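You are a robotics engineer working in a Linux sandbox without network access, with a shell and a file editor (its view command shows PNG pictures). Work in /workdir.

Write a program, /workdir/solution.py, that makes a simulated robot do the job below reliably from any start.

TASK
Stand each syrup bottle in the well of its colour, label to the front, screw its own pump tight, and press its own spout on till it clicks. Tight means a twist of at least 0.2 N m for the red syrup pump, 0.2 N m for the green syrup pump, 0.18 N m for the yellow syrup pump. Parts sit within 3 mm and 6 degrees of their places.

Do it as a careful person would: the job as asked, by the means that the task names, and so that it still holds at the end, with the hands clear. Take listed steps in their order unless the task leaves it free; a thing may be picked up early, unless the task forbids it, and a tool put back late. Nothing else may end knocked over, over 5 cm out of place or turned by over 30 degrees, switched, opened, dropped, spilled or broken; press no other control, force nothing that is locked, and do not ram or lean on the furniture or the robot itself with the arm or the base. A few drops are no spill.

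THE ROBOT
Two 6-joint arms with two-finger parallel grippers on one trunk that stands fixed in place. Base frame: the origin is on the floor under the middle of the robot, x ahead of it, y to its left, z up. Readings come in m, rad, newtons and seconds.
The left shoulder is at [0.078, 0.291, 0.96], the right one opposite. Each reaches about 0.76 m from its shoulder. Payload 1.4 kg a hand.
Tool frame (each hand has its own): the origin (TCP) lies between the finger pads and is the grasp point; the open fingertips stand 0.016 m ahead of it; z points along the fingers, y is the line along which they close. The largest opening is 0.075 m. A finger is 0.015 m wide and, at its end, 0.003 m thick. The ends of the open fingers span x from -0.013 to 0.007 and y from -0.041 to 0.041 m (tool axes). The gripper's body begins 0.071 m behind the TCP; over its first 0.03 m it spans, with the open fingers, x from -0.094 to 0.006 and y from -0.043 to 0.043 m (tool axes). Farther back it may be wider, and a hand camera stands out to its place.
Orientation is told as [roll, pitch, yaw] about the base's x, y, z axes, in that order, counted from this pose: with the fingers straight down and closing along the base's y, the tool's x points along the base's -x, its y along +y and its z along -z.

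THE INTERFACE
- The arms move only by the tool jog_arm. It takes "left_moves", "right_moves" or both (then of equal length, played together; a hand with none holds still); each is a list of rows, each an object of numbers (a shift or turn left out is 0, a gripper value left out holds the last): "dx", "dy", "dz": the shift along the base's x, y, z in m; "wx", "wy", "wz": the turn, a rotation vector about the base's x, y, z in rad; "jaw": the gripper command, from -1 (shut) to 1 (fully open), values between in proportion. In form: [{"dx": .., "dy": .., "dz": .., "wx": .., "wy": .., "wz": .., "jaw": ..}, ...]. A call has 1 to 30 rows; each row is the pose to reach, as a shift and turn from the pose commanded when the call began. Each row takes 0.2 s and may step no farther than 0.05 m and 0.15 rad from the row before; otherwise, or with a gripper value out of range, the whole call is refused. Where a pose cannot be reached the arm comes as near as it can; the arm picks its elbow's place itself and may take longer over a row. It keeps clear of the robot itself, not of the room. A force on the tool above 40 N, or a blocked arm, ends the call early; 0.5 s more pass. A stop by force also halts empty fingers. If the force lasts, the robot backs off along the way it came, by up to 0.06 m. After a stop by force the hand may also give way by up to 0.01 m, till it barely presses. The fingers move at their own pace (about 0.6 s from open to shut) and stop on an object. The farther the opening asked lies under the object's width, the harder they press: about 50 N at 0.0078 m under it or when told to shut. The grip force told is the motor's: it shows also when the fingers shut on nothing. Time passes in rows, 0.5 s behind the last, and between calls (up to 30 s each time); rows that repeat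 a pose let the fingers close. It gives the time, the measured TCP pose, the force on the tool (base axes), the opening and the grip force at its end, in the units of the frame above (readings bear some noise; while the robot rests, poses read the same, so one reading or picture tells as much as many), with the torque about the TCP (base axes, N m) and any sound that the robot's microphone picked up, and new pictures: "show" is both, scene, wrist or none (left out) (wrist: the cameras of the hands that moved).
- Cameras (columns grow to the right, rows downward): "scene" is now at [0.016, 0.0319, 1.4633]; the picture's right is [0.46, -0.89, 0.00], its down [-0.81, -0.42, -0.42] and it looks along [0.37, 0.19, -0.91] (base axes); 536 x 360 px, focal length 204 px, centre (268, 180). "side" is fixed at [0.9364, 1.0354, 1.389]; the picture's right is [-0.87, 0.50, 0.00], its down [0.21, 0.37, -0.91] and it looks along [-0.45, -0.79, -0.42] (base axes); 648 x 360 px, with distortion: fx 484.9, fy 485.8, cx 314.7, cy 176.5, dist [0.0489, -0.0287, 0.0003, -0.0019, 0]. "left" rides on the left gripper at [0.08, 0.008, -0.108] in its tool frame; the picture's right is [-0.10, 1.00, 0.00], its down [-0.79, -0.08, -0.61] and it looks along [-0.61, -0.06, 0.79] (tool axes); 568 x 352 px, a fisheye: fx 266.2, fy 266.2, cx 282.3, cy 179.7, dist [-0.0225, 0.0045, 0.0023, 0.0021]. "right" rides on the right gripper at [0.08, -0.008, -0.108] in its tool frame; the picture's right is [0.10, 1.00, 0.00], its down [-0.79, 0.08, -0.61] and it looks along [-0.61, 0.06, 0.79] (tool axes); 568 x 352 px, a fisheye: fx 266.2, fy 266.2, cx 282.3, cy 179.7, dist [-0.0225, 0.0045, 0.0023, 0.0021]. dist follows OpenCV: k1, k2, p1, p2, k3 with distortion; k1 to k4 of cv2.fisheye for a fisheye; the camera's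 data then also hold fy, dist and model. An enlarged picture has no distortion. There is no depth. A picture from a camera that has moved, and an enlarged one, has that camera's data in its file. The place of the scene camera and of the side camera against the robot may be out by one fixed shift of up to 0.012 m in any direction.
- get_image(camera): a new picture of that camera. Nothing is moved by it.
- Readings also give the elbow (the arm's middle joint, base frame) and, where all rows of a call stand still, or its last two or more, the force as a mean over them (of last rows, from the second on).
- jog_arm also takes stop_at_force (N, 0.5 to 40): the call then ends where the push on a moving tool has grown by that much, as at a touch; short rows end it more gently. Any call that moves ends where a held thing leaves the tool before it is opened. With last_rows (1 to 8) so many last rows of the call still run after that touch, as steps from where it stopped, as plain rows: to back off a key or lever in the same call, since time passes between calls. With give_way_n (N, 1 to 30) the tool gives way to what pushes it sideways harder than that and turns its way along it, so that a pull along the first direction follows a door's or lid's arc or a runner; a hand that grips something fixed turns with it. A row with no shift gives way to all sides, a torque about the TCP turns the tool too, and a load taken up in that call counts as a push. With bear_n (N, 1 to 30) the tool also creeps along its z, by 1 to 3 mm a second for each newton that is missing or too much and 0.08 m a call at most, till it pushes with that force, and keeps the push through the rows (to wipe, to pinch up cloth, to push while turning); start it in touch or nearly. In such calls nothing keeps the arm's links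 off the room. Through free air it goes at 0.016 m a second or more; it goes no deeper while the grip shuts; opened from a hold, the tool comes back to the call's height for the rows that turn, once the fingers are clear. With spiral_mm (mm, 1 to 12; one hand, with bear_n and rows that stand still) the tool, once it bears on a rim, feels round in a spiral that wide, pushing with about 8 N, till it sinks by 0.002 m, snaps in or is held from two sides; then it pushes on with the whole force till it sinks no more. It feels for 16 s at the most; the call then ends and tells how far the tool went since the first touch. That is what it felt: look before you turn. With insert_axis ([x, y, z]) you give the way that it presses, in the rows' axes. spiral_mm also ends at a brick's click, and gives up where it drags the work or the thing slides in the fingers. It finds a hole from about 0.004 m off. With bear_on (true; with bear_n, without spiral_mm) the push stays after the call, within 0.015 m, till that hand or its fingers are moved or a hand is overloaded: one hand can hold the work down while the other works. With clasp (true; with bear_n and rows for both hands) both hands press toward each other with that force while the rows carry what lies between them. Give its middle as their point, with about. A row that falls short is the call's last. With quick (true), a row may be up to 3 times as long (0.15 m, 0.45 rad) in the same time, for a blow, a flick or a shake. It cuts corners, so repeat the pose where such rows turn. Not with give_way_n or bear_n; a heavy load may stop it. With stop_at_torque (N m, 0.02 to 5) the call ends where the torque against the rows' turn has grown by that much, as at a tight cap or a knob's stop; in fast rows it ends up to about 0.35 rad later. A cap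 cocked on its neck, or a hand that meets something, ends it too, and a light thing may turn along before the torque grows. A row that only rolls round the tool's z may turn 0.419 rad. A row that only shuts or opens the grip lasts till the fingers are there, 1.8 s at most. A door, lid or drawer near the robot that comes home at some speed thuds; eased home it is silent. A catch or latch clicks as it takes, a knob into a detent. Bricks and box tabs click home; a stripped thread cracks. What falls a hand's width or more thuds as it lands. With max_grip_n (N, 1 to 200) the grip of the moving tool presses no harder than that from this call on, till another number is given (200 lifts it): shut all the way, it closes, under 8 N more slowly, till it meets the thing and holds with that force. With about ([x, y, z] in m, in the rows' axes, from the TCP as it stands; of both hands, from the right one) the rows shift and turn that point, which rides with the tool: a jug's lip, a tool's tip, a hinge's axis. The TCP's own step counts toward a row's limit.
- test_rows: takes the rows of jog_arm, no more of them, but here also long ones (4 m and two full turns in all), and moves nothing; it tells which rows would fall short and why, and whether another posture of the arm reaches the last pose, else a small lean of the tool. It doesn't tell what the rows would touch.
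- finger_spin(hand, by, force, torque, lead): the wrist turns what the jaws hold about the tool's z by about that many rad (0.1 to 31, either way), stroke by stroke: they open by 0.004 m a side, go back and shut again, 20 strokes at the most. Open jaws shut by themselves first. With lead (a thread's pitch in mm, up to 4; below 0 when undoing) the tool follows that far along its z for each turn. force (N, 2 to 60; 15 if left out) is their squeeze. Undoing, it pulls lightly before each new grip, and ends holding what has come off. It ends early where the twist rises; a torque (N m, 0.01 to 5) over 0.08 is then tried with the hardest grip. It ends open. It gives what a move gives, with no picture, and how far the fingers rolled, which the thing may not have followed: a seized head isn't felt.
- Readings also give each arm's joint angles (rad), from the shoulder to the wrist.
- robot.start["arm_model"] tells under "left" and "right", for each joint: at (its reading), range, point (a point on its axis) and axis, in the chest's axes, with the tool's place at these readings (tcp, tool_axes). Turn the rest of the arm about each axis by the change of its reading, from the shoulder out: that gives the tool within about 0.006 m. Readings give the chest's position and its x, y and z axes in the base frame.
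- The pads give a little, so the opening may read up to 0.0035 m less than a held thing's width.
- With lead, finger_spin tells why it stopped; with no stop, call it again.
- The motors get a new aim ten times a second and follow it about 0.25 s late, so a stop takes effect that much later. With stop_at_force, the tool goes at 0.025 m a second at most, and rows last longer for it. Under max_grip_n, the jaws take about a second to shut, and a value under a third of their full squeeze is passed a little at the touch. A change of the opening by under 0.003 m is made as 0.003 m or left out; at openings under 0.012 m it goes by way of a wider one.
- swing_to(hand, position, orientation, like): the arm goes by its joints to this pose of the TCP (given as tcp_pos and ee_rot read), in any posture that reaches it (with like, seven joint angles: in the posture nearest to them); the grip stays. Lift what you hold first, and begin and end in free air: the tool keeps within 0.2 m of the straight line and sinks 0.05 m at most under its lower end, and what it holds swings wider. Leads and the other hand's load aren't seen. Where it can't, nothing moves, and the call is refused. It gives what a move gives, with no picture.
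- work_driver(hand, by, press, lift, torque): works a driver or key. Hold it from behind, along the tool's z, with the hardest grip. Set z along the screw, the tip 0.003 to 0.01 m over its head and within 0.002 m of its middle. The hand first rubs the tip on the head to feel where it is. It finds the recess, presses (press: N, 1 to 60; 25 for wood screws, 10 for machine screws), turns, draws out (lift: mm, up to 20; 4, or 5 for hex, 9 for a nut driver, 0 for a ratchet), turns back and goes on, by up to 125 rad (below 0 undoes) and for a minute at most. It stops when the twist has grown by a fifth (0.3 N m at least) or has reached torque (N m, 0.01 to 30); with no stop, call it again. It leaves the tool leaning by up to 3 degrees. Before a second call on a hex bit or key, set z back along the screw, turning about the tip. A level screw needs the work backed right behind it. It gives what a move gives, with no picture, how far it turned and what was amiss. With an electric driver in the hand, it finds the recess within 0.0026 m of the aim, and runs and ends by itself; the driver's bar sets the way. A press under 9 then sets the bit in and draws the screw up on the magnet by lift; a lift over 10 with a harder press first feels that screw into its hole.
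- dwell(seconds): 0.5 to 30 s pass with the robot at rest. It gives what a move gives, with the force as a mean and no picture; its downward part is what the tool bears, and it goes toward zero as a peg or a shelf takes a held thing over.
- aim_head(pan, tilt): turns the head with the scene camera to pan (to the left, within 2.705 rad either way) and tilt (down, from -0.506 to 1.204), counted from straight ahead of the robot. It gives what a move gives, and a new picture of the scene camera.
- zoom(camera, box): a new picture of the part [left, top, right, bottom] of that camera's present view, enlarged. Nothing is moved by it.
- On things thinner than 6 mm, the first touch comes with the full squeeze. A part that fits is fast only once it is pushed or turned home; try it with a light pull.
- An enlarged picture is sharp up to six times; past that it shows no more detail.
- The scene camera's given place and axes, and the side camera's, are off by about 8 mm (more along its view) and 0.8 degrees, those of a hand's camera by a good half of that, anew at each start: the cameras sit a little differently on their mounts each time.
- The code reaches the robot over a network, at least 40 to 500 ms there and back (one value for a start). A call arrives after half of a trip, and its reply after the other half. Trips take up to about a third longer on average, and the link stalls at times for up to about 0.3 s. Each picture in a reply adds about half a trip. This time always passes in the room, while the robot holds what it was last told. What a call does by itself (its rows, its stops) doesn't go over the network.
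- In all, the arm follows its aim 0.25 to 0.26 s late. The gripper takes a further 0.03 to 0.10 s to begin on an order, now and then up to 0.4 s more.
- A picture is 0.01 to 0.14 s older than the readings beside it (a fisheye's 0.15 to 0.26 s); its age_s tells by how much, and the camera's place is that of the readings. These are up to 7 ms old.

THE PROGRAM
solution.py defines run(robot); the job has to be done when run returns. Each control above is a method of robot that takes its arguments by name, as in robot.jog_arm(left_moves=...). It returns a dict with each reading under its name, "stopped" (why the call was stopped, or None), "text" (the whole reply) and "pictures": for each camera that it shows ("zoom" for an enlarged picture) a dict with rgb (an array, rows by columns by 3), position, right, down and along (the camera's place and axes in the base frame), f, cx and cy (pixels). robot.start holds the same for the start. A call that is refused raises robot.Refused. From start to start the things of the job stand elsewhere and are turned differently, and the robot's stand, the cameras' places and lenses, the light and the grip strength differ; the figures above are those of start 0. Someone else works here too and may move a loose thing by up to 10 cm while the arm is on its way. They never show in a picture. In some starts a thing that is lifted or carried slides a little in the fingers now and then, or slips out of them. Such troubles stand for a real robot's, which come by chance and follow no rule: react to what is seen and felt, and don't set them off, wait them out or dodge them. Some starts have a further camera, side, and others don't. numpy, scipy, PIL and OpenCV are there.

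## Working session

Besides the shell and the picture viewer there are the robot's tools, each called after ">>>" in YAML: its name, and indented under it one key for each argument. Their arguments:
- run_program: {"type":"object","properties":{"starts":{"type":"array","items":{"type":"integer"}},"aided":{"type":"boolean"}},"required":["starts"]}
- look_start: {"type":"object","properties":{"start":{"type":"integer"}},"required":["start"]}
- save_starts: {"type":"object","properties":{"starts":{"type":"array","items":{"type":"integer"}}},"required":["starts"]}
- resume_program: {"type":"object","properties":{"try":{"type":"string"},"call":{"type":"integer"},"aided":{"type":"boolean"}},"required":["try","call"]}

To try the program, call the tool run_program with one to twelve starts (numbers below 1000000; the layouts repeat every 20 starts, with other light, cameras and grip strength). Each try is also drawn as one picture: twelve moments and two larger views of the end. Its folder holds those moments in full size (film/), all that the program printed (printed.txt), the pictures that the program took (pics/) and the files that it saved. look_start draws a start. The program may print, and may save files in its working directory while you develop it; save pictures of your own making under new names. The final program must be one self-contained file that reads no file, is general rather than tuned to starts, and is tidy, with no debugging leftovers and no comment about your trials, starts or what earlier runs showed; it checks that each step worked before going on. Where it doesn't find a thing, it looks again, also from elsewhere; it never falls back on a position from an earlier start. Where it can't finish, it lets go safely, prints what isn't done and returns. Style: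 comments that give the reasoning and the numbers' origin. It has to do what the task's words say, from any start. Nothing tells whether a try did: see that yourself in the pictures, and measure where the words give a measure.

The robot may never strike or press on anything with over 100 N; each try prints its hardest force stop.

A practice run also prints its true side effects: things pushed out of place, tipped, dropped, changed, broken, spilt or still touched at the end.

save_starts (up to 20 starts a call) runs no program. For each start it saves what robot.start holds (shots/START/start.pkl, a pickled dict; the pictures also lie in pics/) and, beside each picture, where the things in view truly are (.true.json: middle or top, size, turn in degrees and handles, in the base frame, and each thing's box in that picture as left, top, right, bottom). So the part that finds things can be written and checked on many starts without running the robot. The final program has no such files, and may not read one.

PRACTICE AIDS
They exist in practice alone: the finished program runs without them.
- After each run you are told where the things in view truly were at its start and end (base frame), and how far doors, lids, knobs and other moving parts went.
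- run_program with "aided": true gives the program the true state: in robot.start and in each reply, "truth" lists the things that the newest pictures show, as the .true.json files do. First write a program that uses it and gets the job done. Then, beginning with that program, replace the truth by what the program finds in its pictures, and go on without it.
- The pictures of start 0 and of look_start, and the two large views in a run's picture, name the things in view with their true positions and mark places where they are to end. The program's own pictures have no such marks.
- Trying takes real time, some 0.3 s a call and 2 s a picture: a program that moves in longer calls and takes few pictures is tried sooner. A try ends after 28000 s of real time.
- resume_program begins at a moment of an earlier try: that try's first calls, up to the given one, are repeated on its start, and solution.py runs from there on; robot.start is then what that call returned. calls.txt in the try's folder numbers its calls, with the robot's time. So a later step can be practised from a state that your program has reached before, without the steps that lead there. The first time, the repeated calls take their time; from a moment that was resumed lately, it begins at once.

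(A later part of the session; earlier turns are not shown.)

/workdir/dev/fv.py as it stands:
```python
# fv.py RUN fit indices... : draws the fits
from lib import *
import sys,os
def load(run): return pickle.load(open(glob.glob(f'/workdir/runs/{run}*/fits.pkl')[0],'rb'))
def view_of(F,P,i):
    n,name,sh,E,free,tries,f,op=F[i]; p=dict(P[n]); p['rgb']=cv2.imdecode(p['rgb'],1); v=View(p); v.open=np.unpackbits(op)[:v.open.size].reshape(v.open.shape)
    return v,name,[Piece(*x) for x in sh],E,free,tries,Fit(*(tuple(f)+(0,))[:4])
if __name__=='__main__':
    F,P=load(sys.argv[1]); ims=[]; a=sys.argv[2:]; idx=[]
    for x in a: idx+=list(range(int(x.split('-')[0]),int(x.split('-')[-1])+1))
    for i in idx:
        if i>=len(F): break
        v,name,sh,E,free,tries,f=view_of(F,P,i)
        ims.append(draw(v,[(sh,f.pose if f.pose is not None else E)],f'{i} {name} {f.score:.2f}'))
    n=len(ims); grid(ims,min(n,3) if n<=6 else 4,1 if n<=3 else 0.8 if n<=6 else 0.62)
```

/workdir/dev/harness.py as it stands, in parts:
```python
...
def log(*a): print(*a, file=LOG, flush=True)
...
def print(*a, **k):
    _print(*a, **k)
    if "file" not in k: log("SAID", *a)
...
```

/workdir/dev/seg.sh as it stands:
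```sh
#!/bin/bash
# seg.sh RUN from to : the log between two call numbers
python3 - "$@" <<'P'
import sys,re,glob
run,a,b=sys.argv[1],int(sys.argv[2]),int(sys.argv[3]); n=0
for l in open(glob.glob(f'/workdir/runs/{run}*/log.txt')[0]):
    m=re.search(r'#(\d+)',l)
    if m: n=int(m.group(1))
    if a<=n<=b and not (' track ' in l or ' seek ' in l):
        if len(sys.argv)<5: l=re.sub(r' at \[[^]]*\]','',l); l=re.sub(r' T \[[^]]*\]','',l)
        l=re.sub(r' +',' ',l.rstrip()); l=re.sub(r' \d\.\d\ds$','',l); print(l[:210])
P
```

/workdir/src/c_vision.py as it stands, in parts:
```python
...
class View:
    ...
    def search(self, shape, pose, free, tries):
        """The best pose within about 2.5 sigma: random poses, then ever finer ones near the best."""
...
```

```bash
cd /workdir; dev/seg.sh 034_start48 19 62 | grep -E "fit|SAID" | cut -c1-140 | head -40
```

```text
 fit78 #21 first_look the yellow bottle f584 score 0.81 shown 1.00 m 0.69 d [ 1.8 13.12 -0.44] [ 0.23 -1.32 -0.41]
 fit79 #23 look the yellow bottle f678 score 0.82 shown 1.00 m 0.69 d [0.07 2.47 0.53] [ 0.06 -0.03 0.34]
 fit80 #25 look the yellow bottle f565 score 0.87 shown 1.00 m 0.70 d [ 0.4 -3.09 -0.54] [-0.13 -0.22 -0.14]
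 fit81 #27 look the yellow bottle f429 score 0.80 shown 1.00 m 0.62 d [ 0.57 -1.3 0.44] [-0.24 -0.11 -0.27]
 fit82 #31 check_load the yellow bottle f460 score 0.56 shown 0.82 m 0.37 d [-0.03 -1.86 0.49] [ 0.49 -0.05 -0.69]
 fit83 #31 check_load the yellow bottle f460 score 0.53 shown 0.86 m 0.41 d [ 0.25 -12.47 -5.18] [ 7.64 -0.2 0.56]
 fit84 #33 check_load the yellow bottle f359 score 0.37 shown 0.85 m 0.20 d [0.17 2.95 4.44] [ 1.36 -0.28 -0.27]
 fit85 #33 check_load the yellow bottle f359 score 0.43 shown 0.88 m 0.25 d [ 0.39 3.64 -7.93] [-7.27 -0.38 -1.66]
 fit86 #33 first_look the stand f359 score 1.00 shown 0.40 m 0.98 d [-8.05 6.82 6.64] [0.88 0.97 1.1 ]
 fit87 #35 check_load the yellow bottle f315 score 0.35 shown 0.85 m 0.19 d [-0.01 -0.02 5.92] [-0.28 -0.05 -0.18]
 fit88 #35 check_load the yellow bottle f315 score 0.37 shown 0.90 m 0.19 d [-0.16 0.09 -5.1 ] [-2.78 -0.21 -0.57]
SAID the yellow bottle is not seen in the fingers
 fit90 #41 check_load the yellow bottle f362 score 0.35 shown 0.87 m 0.20 d [0.02 0.13 0.58] [ 0.93 -0.01 -0.04]
 fit91 #41 check_load the yellow bottle f362 score 0.37 shown 0.87 m 0.21 d [ 0.03 -0.15 0.5 ] [ 1. -0.13 0.11]
SAID the yellow bottle is not seen in the fingers
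 fit93 #47 check_load the yellow bottle f299 score 0.45 shown 0.86 m 0.22 d [0.04 0.5 4.71] [3.94 0.65 0.32]
 fit94 #47 check_load the yellow bottle f299 score 0.44 shown 0.87 m 0.22 d [-0.18 0.06 0.58] [1.36 0.11 0.2 ]
 fit95 #47 first_look the stand f299 score 0.76 shown 0.35 m 0.95 d [ 0.93 -2.1 -2.74] [-0.43 -0.15 -0.26]
 fit96 #49 check_load the yellow bottle f388 score 0.42 shown 0.86 m 0.22 d [ 0.12 -0.53 0.57] [1.45 0.31 0.06]
 fit97 #49 check_load the yellow bottle f388 score 0.41 shown 0.86 m 0.22 d [0.15 1.03 0.98] [-0.07 0.38 0.39]
 fit98 #49 look the stand f388 score 1.00 shown 0.38 m 0.99 d [ 2.29 -1.53 -0.11] [-0.05 0.23 -0.07]
 fit99 #51 check_load the yellow bottle f385 score 0.44 shown 0.87 m 0.23 d [ 0.07 0.14 -0.02] [ 0.11 0.34 -0. ]
 fit100 #51 check_load the yellow bottle f385 score 0.44 shown 0.87 m 0.22 d [ 0.14 -0.21 -0.13] [0.48 0.41 0.07]
 fit101 #51 look the stand f385 score 1.00 shown 0.47 m 0.98 d [-1.89 1.87 1.49] [-0.18 -0.02 -0.15]
 fit102 #53 check_load the yellow bottle f385 score 0.43 shown 0.88 m 0.22 d [ 0.03 -0.4 -0.18] [ 0.53 0.08 -0.08]
 fit103 #53 check_load the yellow bottle f385 score 0.40 shown 0.88 m 0.22 d [-0. -0.95 -0.29] [ 0.99 0.08 -0.25]
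 fit104 #53 look the stand f385 score 0.99 shown 0.46 m 0.98 d [-0.36 0.68 -1.03] [0.1 0. 0.12]
 fit105 #58 check_load the yellow bottle f366 score 0.40 shown 0.81 m 0.33 d [ 0.08 0.05 -0.1 ] [ 0.49 0.03 -0.02]
 fit106 #58 check_load the yellow bottle f366 score 0.56 shown 0.69 m 0.53 d [-0.31 10.55 22.86] [-6.33 -0.02 1.22]
 fit107 #58 look the stand f366 score 0.88 shown 0.56 m 0.93 d [ 1.44 -3.3 -0.16] [-0.01 -0.19 0.32]
SAID the yellow bottle has caught on its well
```

```bash
cd /workdir/dev; python3 fv.py 034_start48 81 82 84 87 99 105
```

```text
(no output)
```

View /workdir/tmp/a.png

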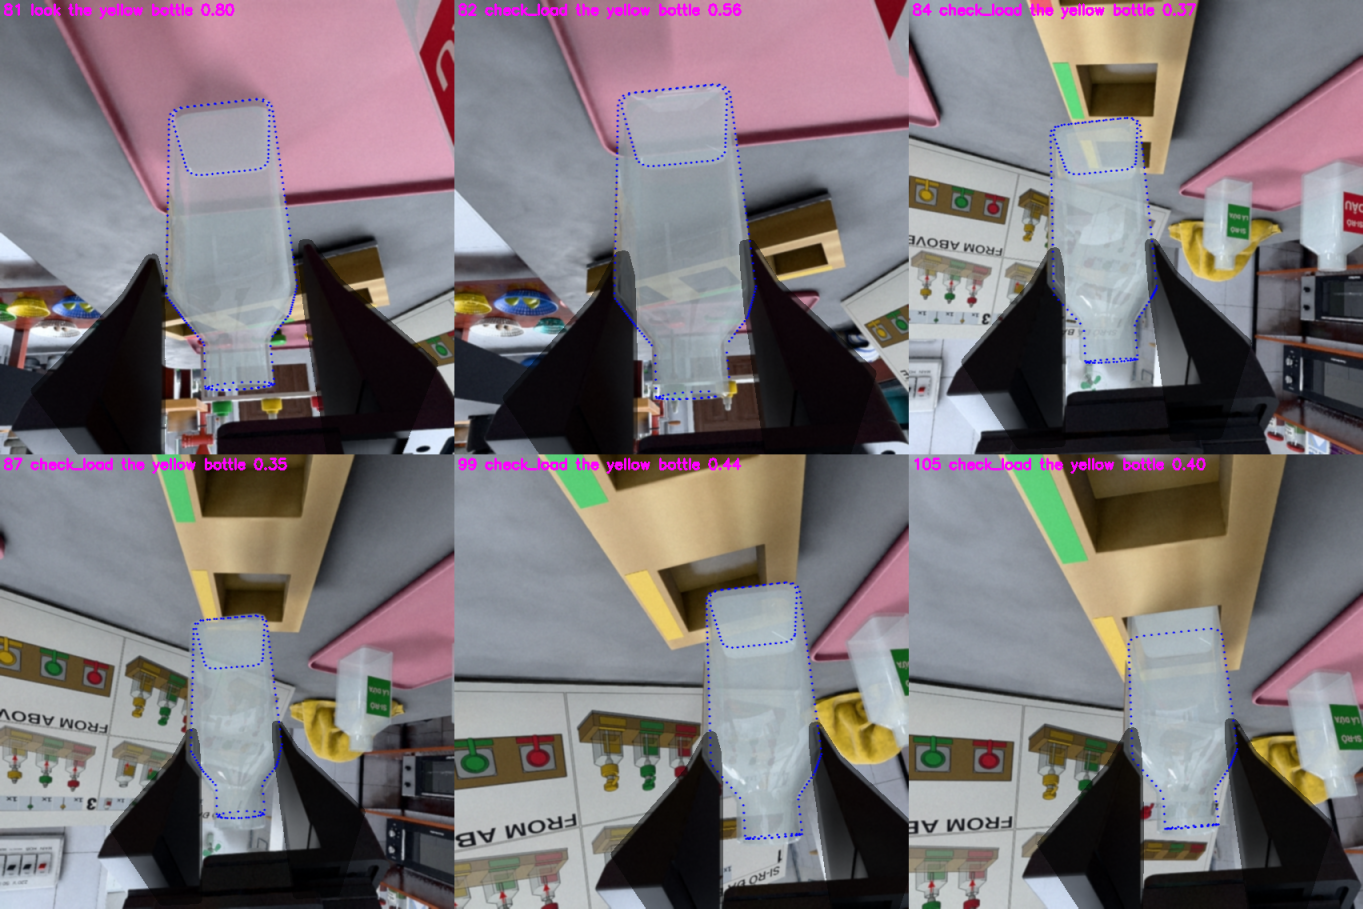

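```bash
cd /workdir; cat > dev/slides.py <<'E'
import re,glob,sys,numpy as np
for f in sorted(sum([glob.glob(f'/workdir/runs/{r}*/log.txt') for r in sys.argv[1:]],[])):
    print(f.split('/')[3]); n=0
    for l in open(f):
        m=re.search(r'(fit\d+ #\d+) check_load the (.*) f\d+ score (\S+) shown (\S+) m (\S+) d \[(.*?)\] \[(.*?)\]',l)
        if m:
            n+=1; d=np.array(m[6].split(),float); r=np.array(m[7].split(),float)
            if (np.linalg.norm(d)>1.6 or np.linalg.norm(r)>2.5 or float(m[3])<.6) and not ('bottle' in m[2] and float(m[3])<0.8): print('  ',m[1],m[2],m[3],m[4],m[5],d.round(1),r.round(1))
    print('  n',n)
E
python3 dev/slides.py 033 034
```

```text
033_start43
   fit314 #488 yellow pump 0.73 0.81 0.50 [ 1.5  0.4 -2.3] [ 1.4 -0.8  0. ]
   fit315 #490 yellow pump 0.81 0.81 0.67 [ 1.5 -0.4  0.9] [-1.7  0.4  0. ]
   fit394 #660 red spout 0.89 0.70 0.91 [ 0.4 -0.2  1.6] [-0.2 -0.4  0.3]
   fit427 #701 green spout 0.82 0.75 0.67 [-2.   1.2 -0.8] [ 1.5 -1.3 -0. ]
  n 104
034_start40
   fit107 #67 green bottle 1.00 0.87 0.55 [-1.9 -0.1 -4.5] [-0.2  3.5  0.3]
   fit111 #71 green bottle 1.00 0.88 0.54 [-3.2 -0.1 -1.7] [-0.1 -1.5 -0.1]
   fit160 #134 red pump 0.78 0.76 0.71 [ 0.3  1.4 -1.3] [ 0.6  0.3 -0. ]
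   fit186 #159 red pump 0.70 0.75 0.60 [-1.6 -6.5  2.5] [-2.3  0.7 -0. ]
   fit188 #160 red pump 0.47 0.75 0.51 [ 0.5  1.8 -0.5] [0.1 0.1 0. ]
   fit189 #160 red pump 0.67 0.74 0.59 [ 1.6  6.6 -2.1] [ 1.9 -0.6  0. ]
   fit217 #189 red pump 0.70 0.74 0.56 [-1.8 -7.7  3. ] [-2.8  0.8 -0. ]
   fit219 #190 red pump 0.59 0.73 0.57 [ 0.1  0.5 -0.1] [ 0. -0. -0.]
   fit220 #190 red pump 0.50 0.73 0.55 [ 0.1  0.8 -0.2] [0.1 0.1 0. ]
   fit246 #217 red pump 0.58 0.75 0.60 [-1.4 -7.   2.7] [-2.7  0.7 -0. ]
   fit248 #218 red pump 0.55 0.73 0.53 [ 0.1  0.4 -0. ] [ 0.1 -0.  -0. ]
   fit249 #218 red pump 0.55 0.73 0.53 [ 0.1  0.5 -0.1] [ 0.2 -0.  -0. ]
   fit263 #241 green pump 0.75 0.82 0.74 [-1.4  0.  -1.4] [0.6 0.1 0. ]
   fit502 #744 red spout 0.97 0.69 0.96 [-1.8  0.   0.7] [-0.7 -0.  -0.6]
   fit503 #746 red spout 0.59 0.65 0.74 [ 1.1 -0.  -0.6] [ 0.  -0.1  0.1]
   fit516 #752 red spout 0.54 0.68 0.72 [ 0.2 -0.  -0.2] [ 0.  0. -0.]
   fit517 #752 red spout 0.54 0.67 0.72 [ 0.2 -0.  -0.2] [ 0.  0. -0.]
   fit582 #826 yellow spout 0.96 0.71 0.93 [-1.4  0.5  0.7] [ 0.8 -0.5 -0. ]
  n 158
034_start48
   fit133 #104 green bottle 1.00 0.86 0.47 [1.4 0.3 2.8] [-1.  -0.  -0.2]
   fit134 #106 green bottle 1.00 0.85 0.48 [ 0.1 -0.2 -2.9] [ 0.5 -0.1 -0.6]
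  n 162
034_start54
   fit236 #85 green bottle 1.00 0.87 0.53 [-2.7 -0.1 -0.6] [ 1.1  1.2 -0.2]
   fit473 #248 yellow bottle 1.00 0.86 0.47 [ 1.8 -0.1  1. ] [ 0.   0.2 -0.3]
   fit831 #532 yellow pump 0.58 0.81 0.74 [ 0.4  0.  -0.2] [-0.   0.4  0. ]
   fit832 #532 yellow pump 0.58 0.81 0.74 [ 0.5  0.  -0.2] [-0.1  0.4  0. ]
   fit834 #534 yellow pump 0.54 0.82 0.73 [-0.4 -0.   0.2] [ 0.  -0.3 -0. ]
   fit835 #534 yellow pump 0.54 0.82 0.73 [-0.5 -0.   0.2] [ 0.  -0.3 -0. ]
   fit837 #535 yellow pump 0.53 0.82 0.73 [ 0.1 -0.  -0. ] [ 0.   0.1 -0. ]
   fit838 #535 yellow pump 0.50 0.82 0.72 [ 0. -0. -0.] [ 0.   0.1 -0. ]
   fit840 #539 yellow pump 0.58 0.74 0.66 [-0.2  0.1  0. ] [0.2 0.2 0. ]
   fit841 #539 yellow pump 0.57 0.73 0.65 [-0.   0.1 -0.1] [ 0.1  0.4 -0. ]
   fit1115 #825 yellow spout 0.88 0.72 0.88 [ 0.4 -0.3  0.6] [ 0.4 -2.3  1.1]
  n 92
034_start59
   fit82 #31 red bottle 1.00 0.90 0.49 [ -0.4   0.2 -13. ] [0.3 0.5 0.5]
   fit106 #66 green bottle 1.00 0.88 0.43 [ 1.6  0.2 -3.1] [ 0.2  2.8 -0.1]
   fit141 #121 yellow bottle 1.00 0.88 0.59 [-2.1  0.1 -3.2] [-0.1 -1.8  1.2]
   fit210 #218 red pump 0.56 0.71 0.64 [0.5 1.9 2.6] [ 0.5  1.  -0. ]
   fit211 #218 red pump 0.46 0.75 0.59 [ 0.1 -0.   4. ] [ 8.1 -0.6 -0. ]
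   fit212 #220 red pump 0.57 0.82 0.61 [0.5 2.4 0.8] [ 1.6 -0.4  0. ]
   fit213 #220 red pump 0.60 0.83 0.66 [1.1 5.4 1.8] [ 3.  -0.6 -0. ]
   fit226 #226 red pump 0.56 0.84 0.59 [-0.4 -1.6 -0.9] [-1.8 -0.   0. ]
   fit567 #716 green spout 0.93 0.66 0.93 [0.  0.1 2.1] [ 0.9 -0.8 -0.7]
   fit648 #805 yellow spout 1.00 0.67 0.95 [0.2 0.3 2.3] [ 1.9 -0.5 -1. ]
  n 105
```

```bash
cd /workdir; dev/seg.sh 034_start59 201 250 | cut -c1-190; cd dev; python3 fv.py 034_start59 209 211 213 214 220 226
```

```text
STEP take #201 the red pump [ 559.21 -234.95 833. ] right az 73 tilt 65
 #202 t412 r n21 to [ 312.59 175.59 -110.99] [ 16.15 -55.67 105.64] w49.0 F [-1.2, 1.0, 0.2]
 fit203 #203 first_look the rack f415 score 0.88 shown 0.85 m 0.82 d [21.95 -6.25 10.37] [ 3.14 -2.11 -0.52]
 #204 t415 r n7 to [18.64 -6.42 7.01] [ 3.84 -2.35 -0.44] w49.0 F [-1.8, 1.2, -0.4]
 fit204 #205 look the rack f438 score 0.96 shown 0.76 m 0.86 d [ 0.22 -2.64 0.37] [ 0.09 -0.15 -0.86]
 fit205 #206 look the red pump f1465 score 0.80 shown 1.00 m 0.82 d [ 0.11 1.28 -0.05] [-0.34 0.22 -0. ]
 #207 t418 r n6 to [ 11.04 36.1 -18.33] [-0.03 0.09 -0.97] w49.0 F [1.1, -1.6, -0.8]
 fit206 #208 look the rack f411 score 0.81 shown 0.65 m 0.67 d [-1.79 -0.94 1.19] [ 0.74 -0.31 0.81]
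 fit207 #209 look the red pump f1320 score 0.84 shown 1.00 m 0.68 d [ 0.17 1.51 -0.01] [-0.5 0.1 0. ]
 #210 t422 r n8 to [ 11.41 39.71 -14.18] [-0.17 -0.29 0.58] {'stop_at_force': 12} w49.0 F [1.3, -1.5, -1.0]
 fit208 #211 look the rack f373 score 0.55 shown 0.58 m 0.57 d [-1.47 -0.87 0.16] [-0.59 0.54 0.72]
 fit209 #212 look the red pump f1054 score 0.40 shown 1.00 m 0.52 d [-0.03 -0.05 0.1 ] [-0.15 0.02 0. ]
 #213 t424 r n5 to [ 0.35 0.09 -1.76] [0. 0. 0.] w49.0 F [0.7, -0.4, 0.1]
 #214 t426 r n6 to [-0.17 -0.37 -2.13] [0. 0. 0.] w49.0 F [-0.1, 0.8, -0.1]
 #215 t428 r n5 to [-0.59 -0.93 -1.08] [0. 0. 0.] w49.0 F [-1.1, 0.0, 0.3]
 #216 t429 r n3 to [0. 0. 0.] [0. 0. 0.] {'max_grip_n': 45} w32.3 F [-1.4, 1.3, 0.5]
 #217 t433 r n16 to [ 1.57 2.64 120.97] [ 0.32 -0.07 -0.09] w32.3 F [2.5, -0.9, -0.3]
 fit210 #218 check_load the red pump f518 score 0.56 shown 0.71 m 0.64 d [0.5 1.89 2.63] [ 0.47 1.03 -0. ]
 fit211 #218 check_load the red pump f518 score 0.46 shown 0.75 m 0.59 d [ 0.09 -0. 4.01] [ 8.07 -0.62 -0. ]
STEP into_hole #218 the red pump to the red bottle [566.72 122.4 853. ] right az 11 tilt 67
 #219 t439 r n20 to [-158.31 332.76 23.84] [ 1.79 1.23 -61.19] w32.3 F [-0.7, -1.3, -0.5]
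 fit212 #220 check_load the red pump f388 score 0.57 shown 0.82 m 0.61 d [0.48 2.36 0.81] [ 1.65 -0.36 0. ]
 fit213 #220 check_load the red pump f388 score 0.60 shown 0.83 m 0.66 d [1.09 5.39 1.82] [ 3. -0.64 -0. ]
 fit214 #220 first_look the stand f388 score 0.19 shown 0.14 m 0.20 d [-10.86 10.73 2.7 ] [0.96 0.82 0.31]
SAID the stand is not where it was
 #221 t444 r n17 to [ -20.89 -472.52 35.74] [ 0.2 3.8 -11.36] w32.3 F [-0.6, 0.1, -0.9]
STEP into_hole #224 the red pump to the red bottle [566.74 122.33 853. ] right az 11 tilt 64
 #225 t459 r n24 to [ 57.02 478.63 -38.62] [-0.48 0.02 11.98] w32.3 F [-0.6, -1.1, 0.0]
 fit225 #226 check_load the red pump f319 score 0.65 shown 0.83 m 0.60 d [-0.02 -0.24 -0.46] [-0.75 -0.18 0. ]
 fit226 #226 check_load the red pump f319 score 0.56 shown 0.84 m 0.59 d [-0.39 -1.57 -0.87] [-1.8 -0.05 0. ]
 fit227 #226 first_look the stand f319 score 0.11 shown 0.23 m 0.17 d [-3.23 19.76 8.45] [-0.14 -1.09 -4.14]
SAID the stand is not where it was
 #227 t464 r n17 to [ -54.85 -477. 40.1 ] [ 1.46 -0.72 -11.75] w32.3 F [0.2, 0.4, -1.2]
STEP into_hole #230 the red pump to the red bottle [566.76 122.34 853. ] right az 11 tilt 64
 #231 t480 r n21 to [ 32.9 471.28 -41.91] [-0.82 0.03 11.65] w32.3 F [-0.3, -0.4, 0.3]
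 fit238 #232 check_load the red pump f331 score 0.66 shown 0.83 m 0.66 d [-0.02 0.02 0. ] [ 0.37 -0.04 -0. ]
 fit239 #232 check_load the red pump f331 score 0.60 shown 0.83 m 0.65 d [-0.06 -0.13 -0.03] [ 0.4 -0.05 -0. ]
 fit240 #232 first_look the stand f331 score 0.17 shown 0.17 m 0.27 d [-2.34 -5.98 1.4 ] [ 0.72 0.48 -2.16]
SAID the stand is not where it was
 #233 t485 r n17 to [ -34.81 -472.18 41.28] [ 0.62 0.32 -11.86] w32.3 F [-0.9, 1.1, -0.2]
STEP into_hole #236 the red pump to the rack [ 559.21 -234.95 833. ] right az 57 tilt 64
 #237 t498 r n13 to [ 74.55 -16.9 -66.56] [-2.56 -2.07 58.26] w0.0 F [-1.6, 2.0, -0.5] stopped in row 10 (right hand): the held thing left the tool; the commanded pose is now the measured on
SAID the red pump has slipped out of the fingers
 #238 t499 r n3 to [0. 0. 0.] [0. 0. 0.] w49.0 F [0.2, 1.0, 0.1]
 #239 t504 r n19 to [-235.12 -101.32 37.23] [ -4.55 56.83 -89.43] w49.0 F [0.1, 0.6, -1.0]
 #243 t509 l n13 to [ 80.13 -172.25 -30.27] [ -1.09 9.9 -33.17] w64.4 F [-0.7, 0.8, -0.5]
 #245 t512 l n11 to [-80.66 171.56 30.27] [ 4.33 -10.97 32.78] w64.4 F [-0.4, -1.1, -0.9]
 #246 t516 l n17 to [ 98.93 -325.39 -30.27] [ 0.17 14.12 -65.72] w64.4 F [-1.9, 0.0, -0.6]
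 fit260 #247 first_look the stand f501 score 0.90 shown 0.69 m 0.85 d [-2.41 -0.9 2.42] [ 0.96 0.63 -0.92]
 #249 t521 l n15 to [-101.38 327.07 32.83] [ -0.28 -14.45 63.88] w64.4 F [-0.9, -0.8, -0.5]
 #250 t526 r n17 to [ 88.88 292.33 -29.21] [ 0.37 8.37 59.89] w49.0 F [-1.1, -0.3, -1.6]
```

View /workdir/tmp/a.png

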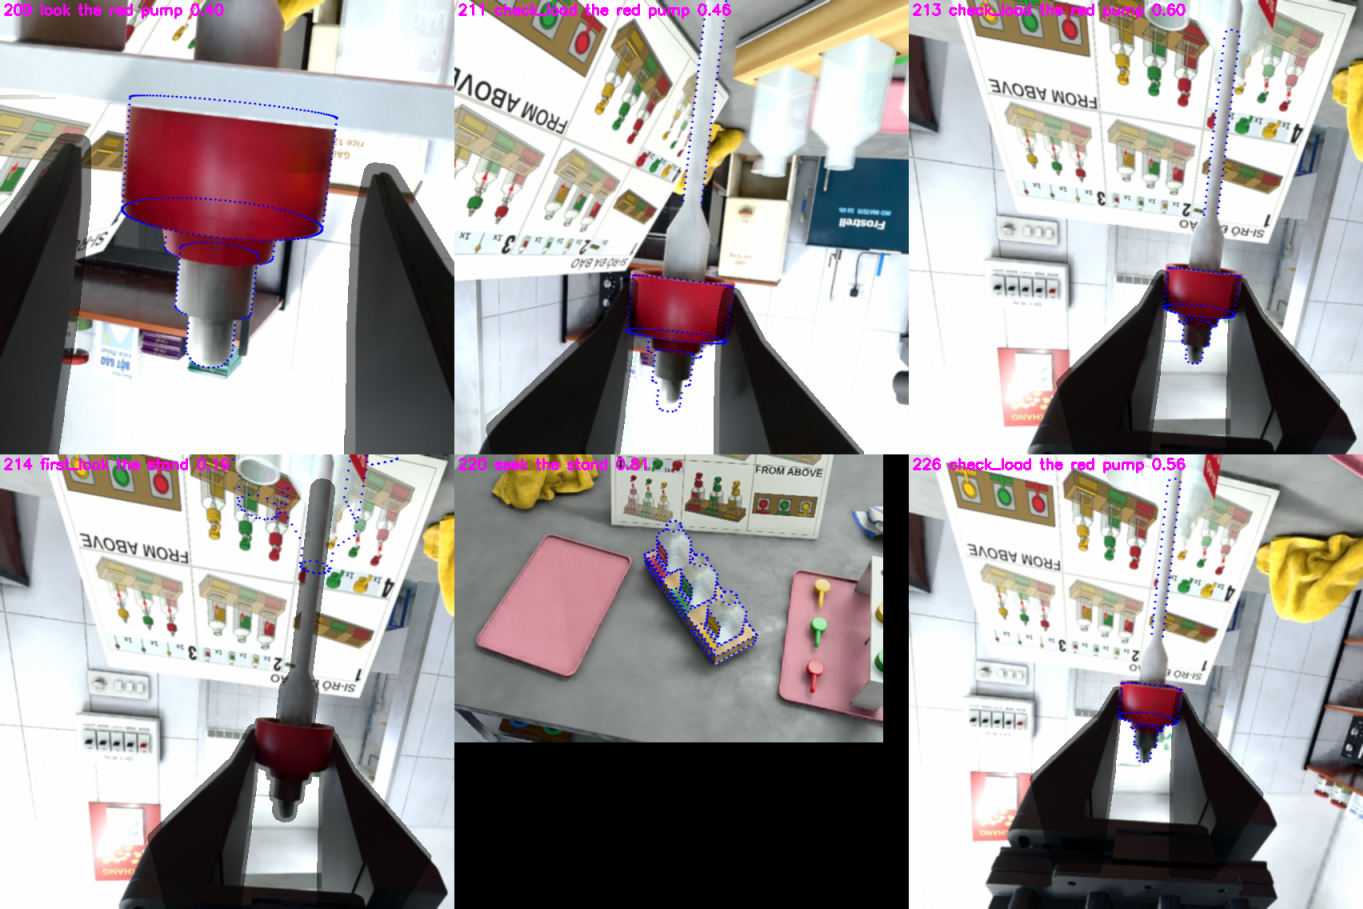

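```bash
cd /workdir; grep -E "STEP|SAID" runs/034_start40/log.txt | sed 's/  */ /g; s/the //g' | cut -c1-110 | tail -32; dev/seg.sh 034_start40 144 161 | cut -c1-150 | grep -v "look the stand"
```

```text
STEP take #224 green pump [ 368.54 -195.05 833. ] right az 0 tilt 45
STEP into_hole #241 green pump to green bottle [440.9 133.44 853. ] right az 40 tilt 45
STEP tighten #269 green pump
STEP take #401 yellow pump [ 454.01 -194.97 833. ] right az -0 tilt 35
STEP into_hole #417 yellow pump to yellow bottle [375.9 78.72 853. ] right az 40 tilt 34
SAID yellow pump has caught on yellow bottle
STEP into_hole #449 yellow pump to yellow bottle [375.89 78.75 853. ] right az 40 tilt 34
STEP tighten #483 yellow pump
STEP tighten #598 red pump
STEP take #730 red spout [ 379.8 -108.94 734. ] left az 0 tilt 30
STEP onto_stem #744 red spout to red pump [505.66 188.79 878. ] left az -49 tilt 31
SAID stand is not where it was
STEP onto_stem #750 red spout to red pump [505.66 188.8 878. ] left az -50 tilt 31
STEP take #778 green spout [ 477.13 -123.15 734. ] left az -96 tilt 41
SAID green spout is not where it was
STEP take #784 green spout [ 477.11 -123.16 734. ] left az -76 tilt 40
SAID green spout is not where it was
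STEP take #792 yellow spout [ 553.07 -109.4 734. ] right az 0 tilt 30
STEP set_down #803 yellow spout to None [470. 0. 730.] right az 30 tilt 30
STEP take #814 yellow spout [473.81 0.23 730. ] left az 10 tilt 30
STEP onto_stem #826 yellow spout to yellow pump [375.91 78.97 878. ] left az -70 tilt 30
STEP take #855 green spout [ 477.11 -123.07 734. ] left az -97 tilt 41
SAID green spout is not where it was
STEP take #861 green spout [ 477.14 -123.09 734. ] right az -77 tilt 30
SAID green spout is not where it was
STEP take #867 green spout [ 477.12 -123.04 734. ] right az -57 tilt 30
SAID green spout is not where it was
STEP take #879 green spout [ 477.06 -123.09 734. ] left az -77 tilt 40
SAID green spout is not where it was
STEP take #887 green spout [ 476.95 -123.01 734. ] left az -77 tilt 31
SAID green spout is not where it was
SAID Not in place: green spout
 fit170 #144 check_load the red pump f520 score 0.67 shown 0.73 m 0.57 d [-0.09 -0.63 0.22] [-0.2 -0.09 0. ]
 fit171 #144 check_load the red pump f520 score 0.64 shown 0.73 m 0.57 d [-0.09 -0.36 0.18] [-0.39 0.07 0. ]
 fit172 #144 look the red bottle f520 score 0.65 shown 0.52 m 0.60 d [ 0.3 -0.12 0.35] [ 0.06 -0.09 0.02]
OFF the red pump [-3.98 1.8 60.95] [-0.01 -0.1 -0.88] F [-1.4 -1.7 0.3]
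 #145 t268 r n9 to [ 2.99 -1.11 -24.84] [-0.11 0.11 0.88] {'stop_at_force': 8} w32.1 F [-0.3, -0.2, 0.0]
 fit173 #146 check_load the red pump f380 score 0.78 shown 0.74 m 0.58 d [-0.06 0.04 -0.01] [-0.11 -0.02 0. ]
 fit175 #147 check_load the red pump f520 score 0.78 shown 0.73 m 0.61 d [ 0.07 0.03 -0.03] [-0.05 -0.22 -0. ]
 fit176 #147 look the red bottle f520 score 0.54 shown 0.69 m 0.35 d [-0.03 0.5 -0.22] [-0.02 -0.03 1.05]
OFF the red pump [-3.42 3.3 36.06] [ 0.5 0.21 -1.48] F [-0.3 -0.2 0. ]
 #148 t271 r n8 to [ 2.42 -2.44 -20.9 ] [-0.55 -0.2 1.18] {'stop_at_force': 8} w32.1 F [-0.2, 0.4, 0.3]
 fit177 #149 check_load the red pump f348 score 0.87 shown 0.74 m 0.64 d [-0.07 -0.94 0.34] [-0.01 0.06 -0. ]
 fit179 #150 check_load the red pump f517 score 0.79 shown 0.72 m 0.63 d [-0.03 0.23 -0.14] [-0.04 0.13 -0. ]
 fit180 #150 look the red bottle f517 score 0.53 shown 0.74 m 0.30 d [-0.05 0.01 0.4 ] [-0.04 0.05 0.45]
OFF the red pump [ 1.12 1.82 14.25] [ 0.68 0.49 -0.93] F [-0.2 0.4 0.3]
 #151 t273 r n4 to [-1.88 -1.19 -4.21] [-0.57 -0.31 0.89] {'stop_at_force': 8} w32.1 F [-0.4, 0.4, 0.1]
 fit181 #152 check_load the red pump f318 score 0.76 shown 0.73 m 0.66 d [ 0.04 0.02 -0.03] [ 0.07 -0.13 -0. ]
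 fit183 #153 check_load the red pump f516 score 0.74 shown 0.73 m 0.62 d [ 0.05 0.15 -0.05] [ 0.09 0.04 -0. ]
 fit184 #153 look the red bottle f516 score 0.58 shown 0.66 m 0.30 d [-0.07 -0.19 0.1 ] [ 0.01 -0.01 0.02]
OFF the red pump [ 0.54 1.37 10.55] [0.03 0.12 0.23] F [-0.4 0.4 0.1]
 #154 t276 r n5 to [-0.42 -0.94 -1.09] [0. 0. 0.] w32.1 F [0.1, 0.4, -0.3]
 #155 t278 r n6 to [-0.78 0.95 1.72] [0. 0. 0.] w32.1 F [1.1, 0.8, -0.4]
 #156 t279 r n6 to [0.48 0.39 2.14] [0. 0. 0.] w32.1 F [-1.0, -0.3, -0.8]
 #157 t281 r n5 to [ 0.55 -0.24 1.79] [0. 0. 0.] w32.1 F [-0.7, -1.0, -0.9]
 #158 t285 r n17 to [ 0. 0. -13.] [0. 0. 0.] {'stop_at_force': 8} w32.1 F [-2.6, -1.3, 2.6]
 fit185 #159 check_load the red pump f292 score 0.65 shown 0.73 m 0.59 d [-0.19 -0.62 0.18] [-0.03 -0.11 -0. ]
 fit186 #159 check_load the red pump f292 score 0.70 shown 0.75 m 0.60 d [-1.61 -6.49 2.48] [-2.29 0.66 -0. ]
 fit188 #160 check_load the red pump f515 score 0.47 shown 0.75 m 0.51 d [ 0.5 1.82 -0.53] [0.09 0.06 0. ]
 fit189 #160 check_load the red pump f515 score 0.67 shown 0.74 m 0.59 d [ 1.6 6.57 -2.12] [ 1.94 -0.58 0. ]
 fit190 #160 look the red bottle f515 score 0.70 shown 0.41 m 0.68 d [-0.01 0.25 0.35] [0. 0.01 0.49]
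OFF the red pump [2.29 3.39 6.16] [ 0.37 -0.67 -0.41] F [-2.6 -1.3 2.6]
SAID the red pump has caught on the red bottle
 #161 t290 r n19 to [ 0.33 2.93 122.87] [ 0.47 -0.42 0.46] w32.1 F [-0.2, 0.0, -1.2]
```

```bash
cd /workdir; dev/seg.sh 034_start40 778 790 | cut -c1-170; dev/seg.sh 034_start40 855 890 | grep fit | cut -c1-130;  dev/seg.sh 034_start40 744 748 | grep fit | cut -c1-130
```

```text
STEP take #778 the green spout [ 477.13 -123.15 734. ] left az -96 tilt 41
 #779 t1430 l n29 to [ 250.37 -557.32 -134.63] [ -20.04 -34.33 -133.48] w44.5 F [1.1, -0.3, -0.3]
 fit550 #780 first_look the green spout f926 score 0.20 shown 1.00 m 0.23 d [-27.71 -1.33 -4.94] [-0.03 1.72 0.29]
SAID the green spout is not where it was
 #781 t1436 l n24 to [-248.8 555.8 133.23] [ 19.07 34.04 133.41] w44.5 F [-0.6, -0.5, -0.9]
STEP take #784 the green spout [ 477.11 -123.16 734. ] left az -76 tilt 40
 #785 t1446 l n26 to [ 235.08 -538.64 -92.69] [ -22.23 -27.87 -112.19] w44.5 F [0.3, 0.0, 0.1]
 fit558 #786 first_look the green spout f711 score 0.97 shown 1.00 m 0.91 d [-17.28 2.91 -5.02] [0.51 1.92 0.23]
 #787 t1449 l n11 to [ 8.76 -11.03 -82.66] [ 2.9 -1.05 -0.72] w44.5 F [-0.7, 0.1, 1.1]
 fit559 #788 look the green spout f1221 score 0.05 shown 1.00 m 0.38 d [ 1.32 -0.75 0.59] [ 0.16 0.53 -0.11]
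SAID the green spout is not where it was
 #789 t1455 l n22 to [-240.64 563. 169.84] [ 20.53 22.76 114.28] w44.5 F [-0.8, -0.3, 0.0]
 fit610 #857 first_look the green spout f930 score 0.22 shown 1.00 m 0.28 d [-23.53 -1.73 -0.94] [-1.23 1.86 1.71]
 fit617 #863 first_look the green spout f560 score 0.26 shown 1.00 m 0.46 d [ -1.38 -13.96 0.19] [-2.65 0.07 0.39]
 fit624 #869 first_look the green spout f638 score 1.00 shown 1.00 m 0.92 d [ -0.99 -14.27 -2.3 ] [-2.34 -0.51 -0.73]
 fit625 #871 look the green spout f1250 score 0.61 shown 1.00 m 0.61 d [1.11 0.21 0.85] [-0.12 0.07 -0.36]
 fit626 #873 look the green spout f1033 score 0.23 shown 1.00 m 0.49 d [ 0.66 -0.77 -0.41] [-0.41 0.52 0.24]
 fit633 #881 first_look the green spout f1143 score 0.96 shown 1.00 m 0.93 d [-4.34 1.44 -3.17] [0.05 0.17 0.16]
 fit634 #883 look the green spout f1210 score 0.01 shown 1.00 m 0.26 d [-0.09 0.03 0.41] [0.23 0.68 0.03]
 fit641 #889 first_look the green spout f1031 score 1.00 shown 1.00 m 0.93 d [-5.58 1.9 -1.21] [0.5 0.8 0.39]
 fit502 #744 check_load the red spout f955 score 0.97 shown 0.69 m 0.96 d [-1.78 0.04 0.71] [-0.68 -0.03 -0.57]
 fit503 #746 check_load the red spout f455 score 0.59 shown 0.65 m 0.74 d [ 1.12 -0.03 -0.55] [ 0.05 -0.06 0.13]
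 fit504 #746 check_load the red spout f455 score 0.61 shown 0.65 m 0.74 d [ 1.29 -0.04 -0.65] [ 0.08 -0.17 0.15]
 fit505 #746 first_look the stand f455 score 0.90 shown 0.98 m 0.81 d [ 11.86 -30.87 7.72] [-4.58 -1.61 -0.81]
```

```bash
cd /workdir/dev; python3 fv.py 034_start40 550 558 559 617 626 634
```

```text
(no output)
```

View /workdir/tmp/a.png

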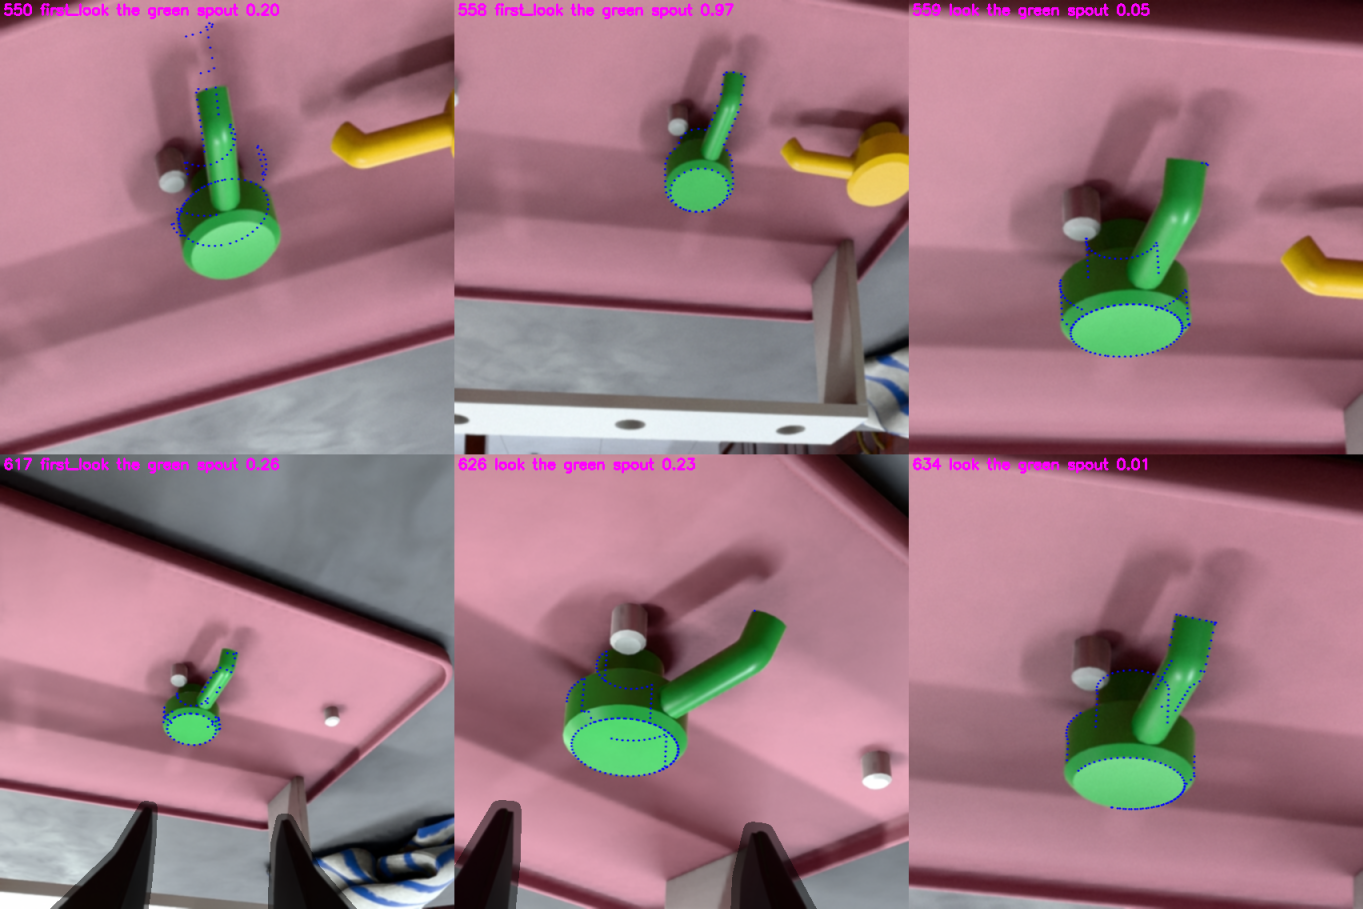

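```bash
cd /workdir; grep -l "left the tool" runs/*/log.txt runs/*/printed.txt runs/*/calls.txt 2>/dev/null; grep -h -B2 "left the tool" runs/0[0-2]*/log.txt | cut -c1-200 | head -20; ls runs | tr '\n' ' '; dev/seg.sh 034_start54 16 45 | cut -c1-140 | head -30; grep "seek the red bottle" runs/034_start54/log.txt | awk '{print $2,$7,$9,$11,$13}' | awk '{if($5>m[$1]){m[$1]=$5; l[$1]=$0}} END{for(k in l) print l[k]}' | sort -t# -k2 -n | head
```

```text
runs/012_start0/log.txt
runs/034_start59/log.txt
runs/005_start7/printed.txt
  #49 t58 l n1 to [0.54 0.26 0.84] [-0.01 -0.19  0.1 ]  at [530.7 354.6 803.6] w63.8 F [-1.6, -0.9, 0.2] T [0.02, -0.04, 0.05]  
  #50 t60 l n3 to [0. 0. 0.] [0. 0. 0.] {'max_grip_n': 25} at [531.3 354.8 804.6] w47.5 F [0.1, -0.4, 1.1] T [-0.01, -0.03, 0.0]  
  #51 t62 l n5 to [ 0.  0. 45.] [ 0.  0. -0.]  at [531.1 355.2 845.3] w33.0 F [1.5, 0.3, -0.8] T [-0.02, -0.03, 0.0] stopped in row 5 (left hand): the held thing left the tool; the commanded pose is n
002_start1 003_start7 004_start7 005_start7 006_start7 007_start2 007_start5 007_start7 007_start8 008_start100 008_start1008 008_start14 008_start22 008_start38 008_start51 009_start14 010_start0 011_start0 012_start0 013_start0 014_start0 015_start0 016_start0 017_start0 018_start0 019_start0 020_start0 021_start0 022_start0 023_start0 024_start0 025_start0 026_start0 027_start0 028_start0 029_start0 030_start0 031_start0 032_start20 032_start21 032_start22 032_start23 032_start24 032_start25 032_start26 032_start27 032_start28 032_start29 033_start43 034_start40 034_start48 034_start54 034_start59  #17 t39 l n13 to [ 82.72 -167.92 -29.79] [ -3.78 9.04 -33.59] w40.0 F [-1.5, 0.3, -1.8]
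 fit37 #18 first_look the stand f640 score 0.83 shown 0.84 m 0.90 d [ -6.22 -15.87 -2.71] [-0.91 0.92 -2.06]
 #20 t45 l n11 to [-82.39 163.06 29.06] [ 3.33 -7.61 31.38] w40.0 F [0.3, -0.1, 0.0]
 #21 t49 l n17 to [ 97.74 -324.91 -30.23] [ -2.08 9.66 -66.18] w40.0 F [-1.6, 0.4, -0.1]
 fit47 #22 first_look the stand f504 score 0.70 shown 0.94 m 0.88 d [-1.42 0.34 0.08] [0.11 0.35 0.04]
 #24 t57 l n15 to [-98.37 324.43 31.23] [ 2.37 -9.44 65.69] w40.0 F [-0.3, -1.0, -0.8]
 #25 t61 r n17 to [ 92.1 290.88 -29.51] [ 1.5 10.4 60.48] w40.0 F [-1.3, -0.5, -0.8]
 fit57 #26 first_look the rack f474 score 1.00 shown 0.88 m 0.81 d [ -2.18 -10.13 -14.27] [ 0.81 3.61 -1.5 ]
 #28 t67 r n13 to [ -89.66 -298.54 26.05] [ -2.88 -6.62 -61.63] w40.0 F [-1.3, 1.6, -0.8]
 #32 t81 l n13 to [ 83.42 -169.71 -30.46] [ -4.46 8.81 -32.91] w40.0 F [-0.9, 0.3, -1.0]
 fit110 #33 first_look the green bottle f880 score 1.00 shown 0.56 m 0.71 d [-4.57 -3.3 1.64] [ 1. -0.02 2.25]
 #35 t87 l n11 to [-84.95 153.43 30.48] [ 5.67 -8.74 35.62] w40.0 F [1.2, -0.8, -0.4]
 #36 t91 l n17 to [ 98.56 -324.8 -29.83] [ -2.98 10.66 -66.12] w40.0 F [-1.0, 0.8, -1.4]
 fit120 #37 first_look the stand f500 score 0.70 shown 0.95 m 0.87 d [ 1.13 6.63 -1.47] [-1.03 -0.09 -2.2 ]
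 #39 t98 l n15 to [-97.32 340.7 28.19] [ 1.6 -9.79 63.59] w40.0 F [-0.2, -1.3, -1.1]
 #40 t103 r n17 to [ 92.03 292.34 -30.11] [ 5.59 9.45 60.17] w40.0 F [-1.3, 0.3, -0.8]
 fit130 #41 first_look the rack f478 score 1.00 shown 0.88 m 0.84 d [-0.44 0.97 0.99] [ 0.33 0.06 -0.15]
 #43 t109 r n13 to [ -91.87 -289.47 32.31] [ -4.99 -8.95 -60.49] w40.0 F [-0.8, 1.0, -1.1]
SAID the red bottle is not to be seen
#16 f572 0.77 1.00 0.29
#19 f533 0.36 1.00 0.21
#23 f494 0.40 0.55 0.35
#27 f477 0.37 0.67 0.26
#31 f572 0.79 1.00 0.29
#34 f528 0.51 0.96 0.31
#38 f492 0.00 0.52 0.19
#42 f484 0.33 0.93 0.20
#46 f572 0.77 1.00 0.30
#49 f532 0.48 0.97 0.32
```

```bash
cd /workdir; grep -B12 "left the tool" runs/005_start7/printed.txt | cut -c1-160 | head -24; grep -E "seek the red bottle" runs/034_start54/log.txt | grep -E "#(16|19|23) " | awk '{print $1,$2,$9,$13}' | tr '\n' ';'; cd dev; python3 fv.py 034_start54 22 38 48
```

```text
green syrup pump ([0.407, -0.181, 0.807], -90.0, 0, [0.738, 0.877]) tcp [ 0.4066 -0.1814  0.8469] 0.0492 16.7 [-3.3, 0.3, 7.1] [-0.25, -0.14, -0.3]
STOP stopped in row 3 (right hand): the held thing left the tool; the commanded pose is now the measured one
fit28 #16 0.77 0.29;fit29 #16 0.79 0.28;fit30 #16 0.43 0.20;fit31 #16 0.41 0.26;fit32 #16 0.37 0.18;fit33 #16 0.35 0.17;fit34 #16 0.39 0.24;fit35 #16 0.05 0.17;fit36 #16 0.28 0.12;fit38 #19 0.30 0.18;fit39 #19 0.33 0.15;fit40 #19 0.36 0.21;fit41 #19 0.26 0.12;fit42 #19 0.12 0.08;fit43 #19 0.05 0.03;fit44 #19 0.26 0.12;fit45 #19 0.26 0.11;fit46 #19 0.16 0.11;fit48 #23 0.33 0.15;fit49 #23 0.36 0.14;fit50 #23 0.35 0.26;fit51 #23 0.19 0.09;fit52 #23 0.40 0.30;fit53 #23 0.40 0.35;fit54 #23 0.33 0.14;fit55 #23 0.27 0.12;fit56 #23 0.26 0.13;
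```

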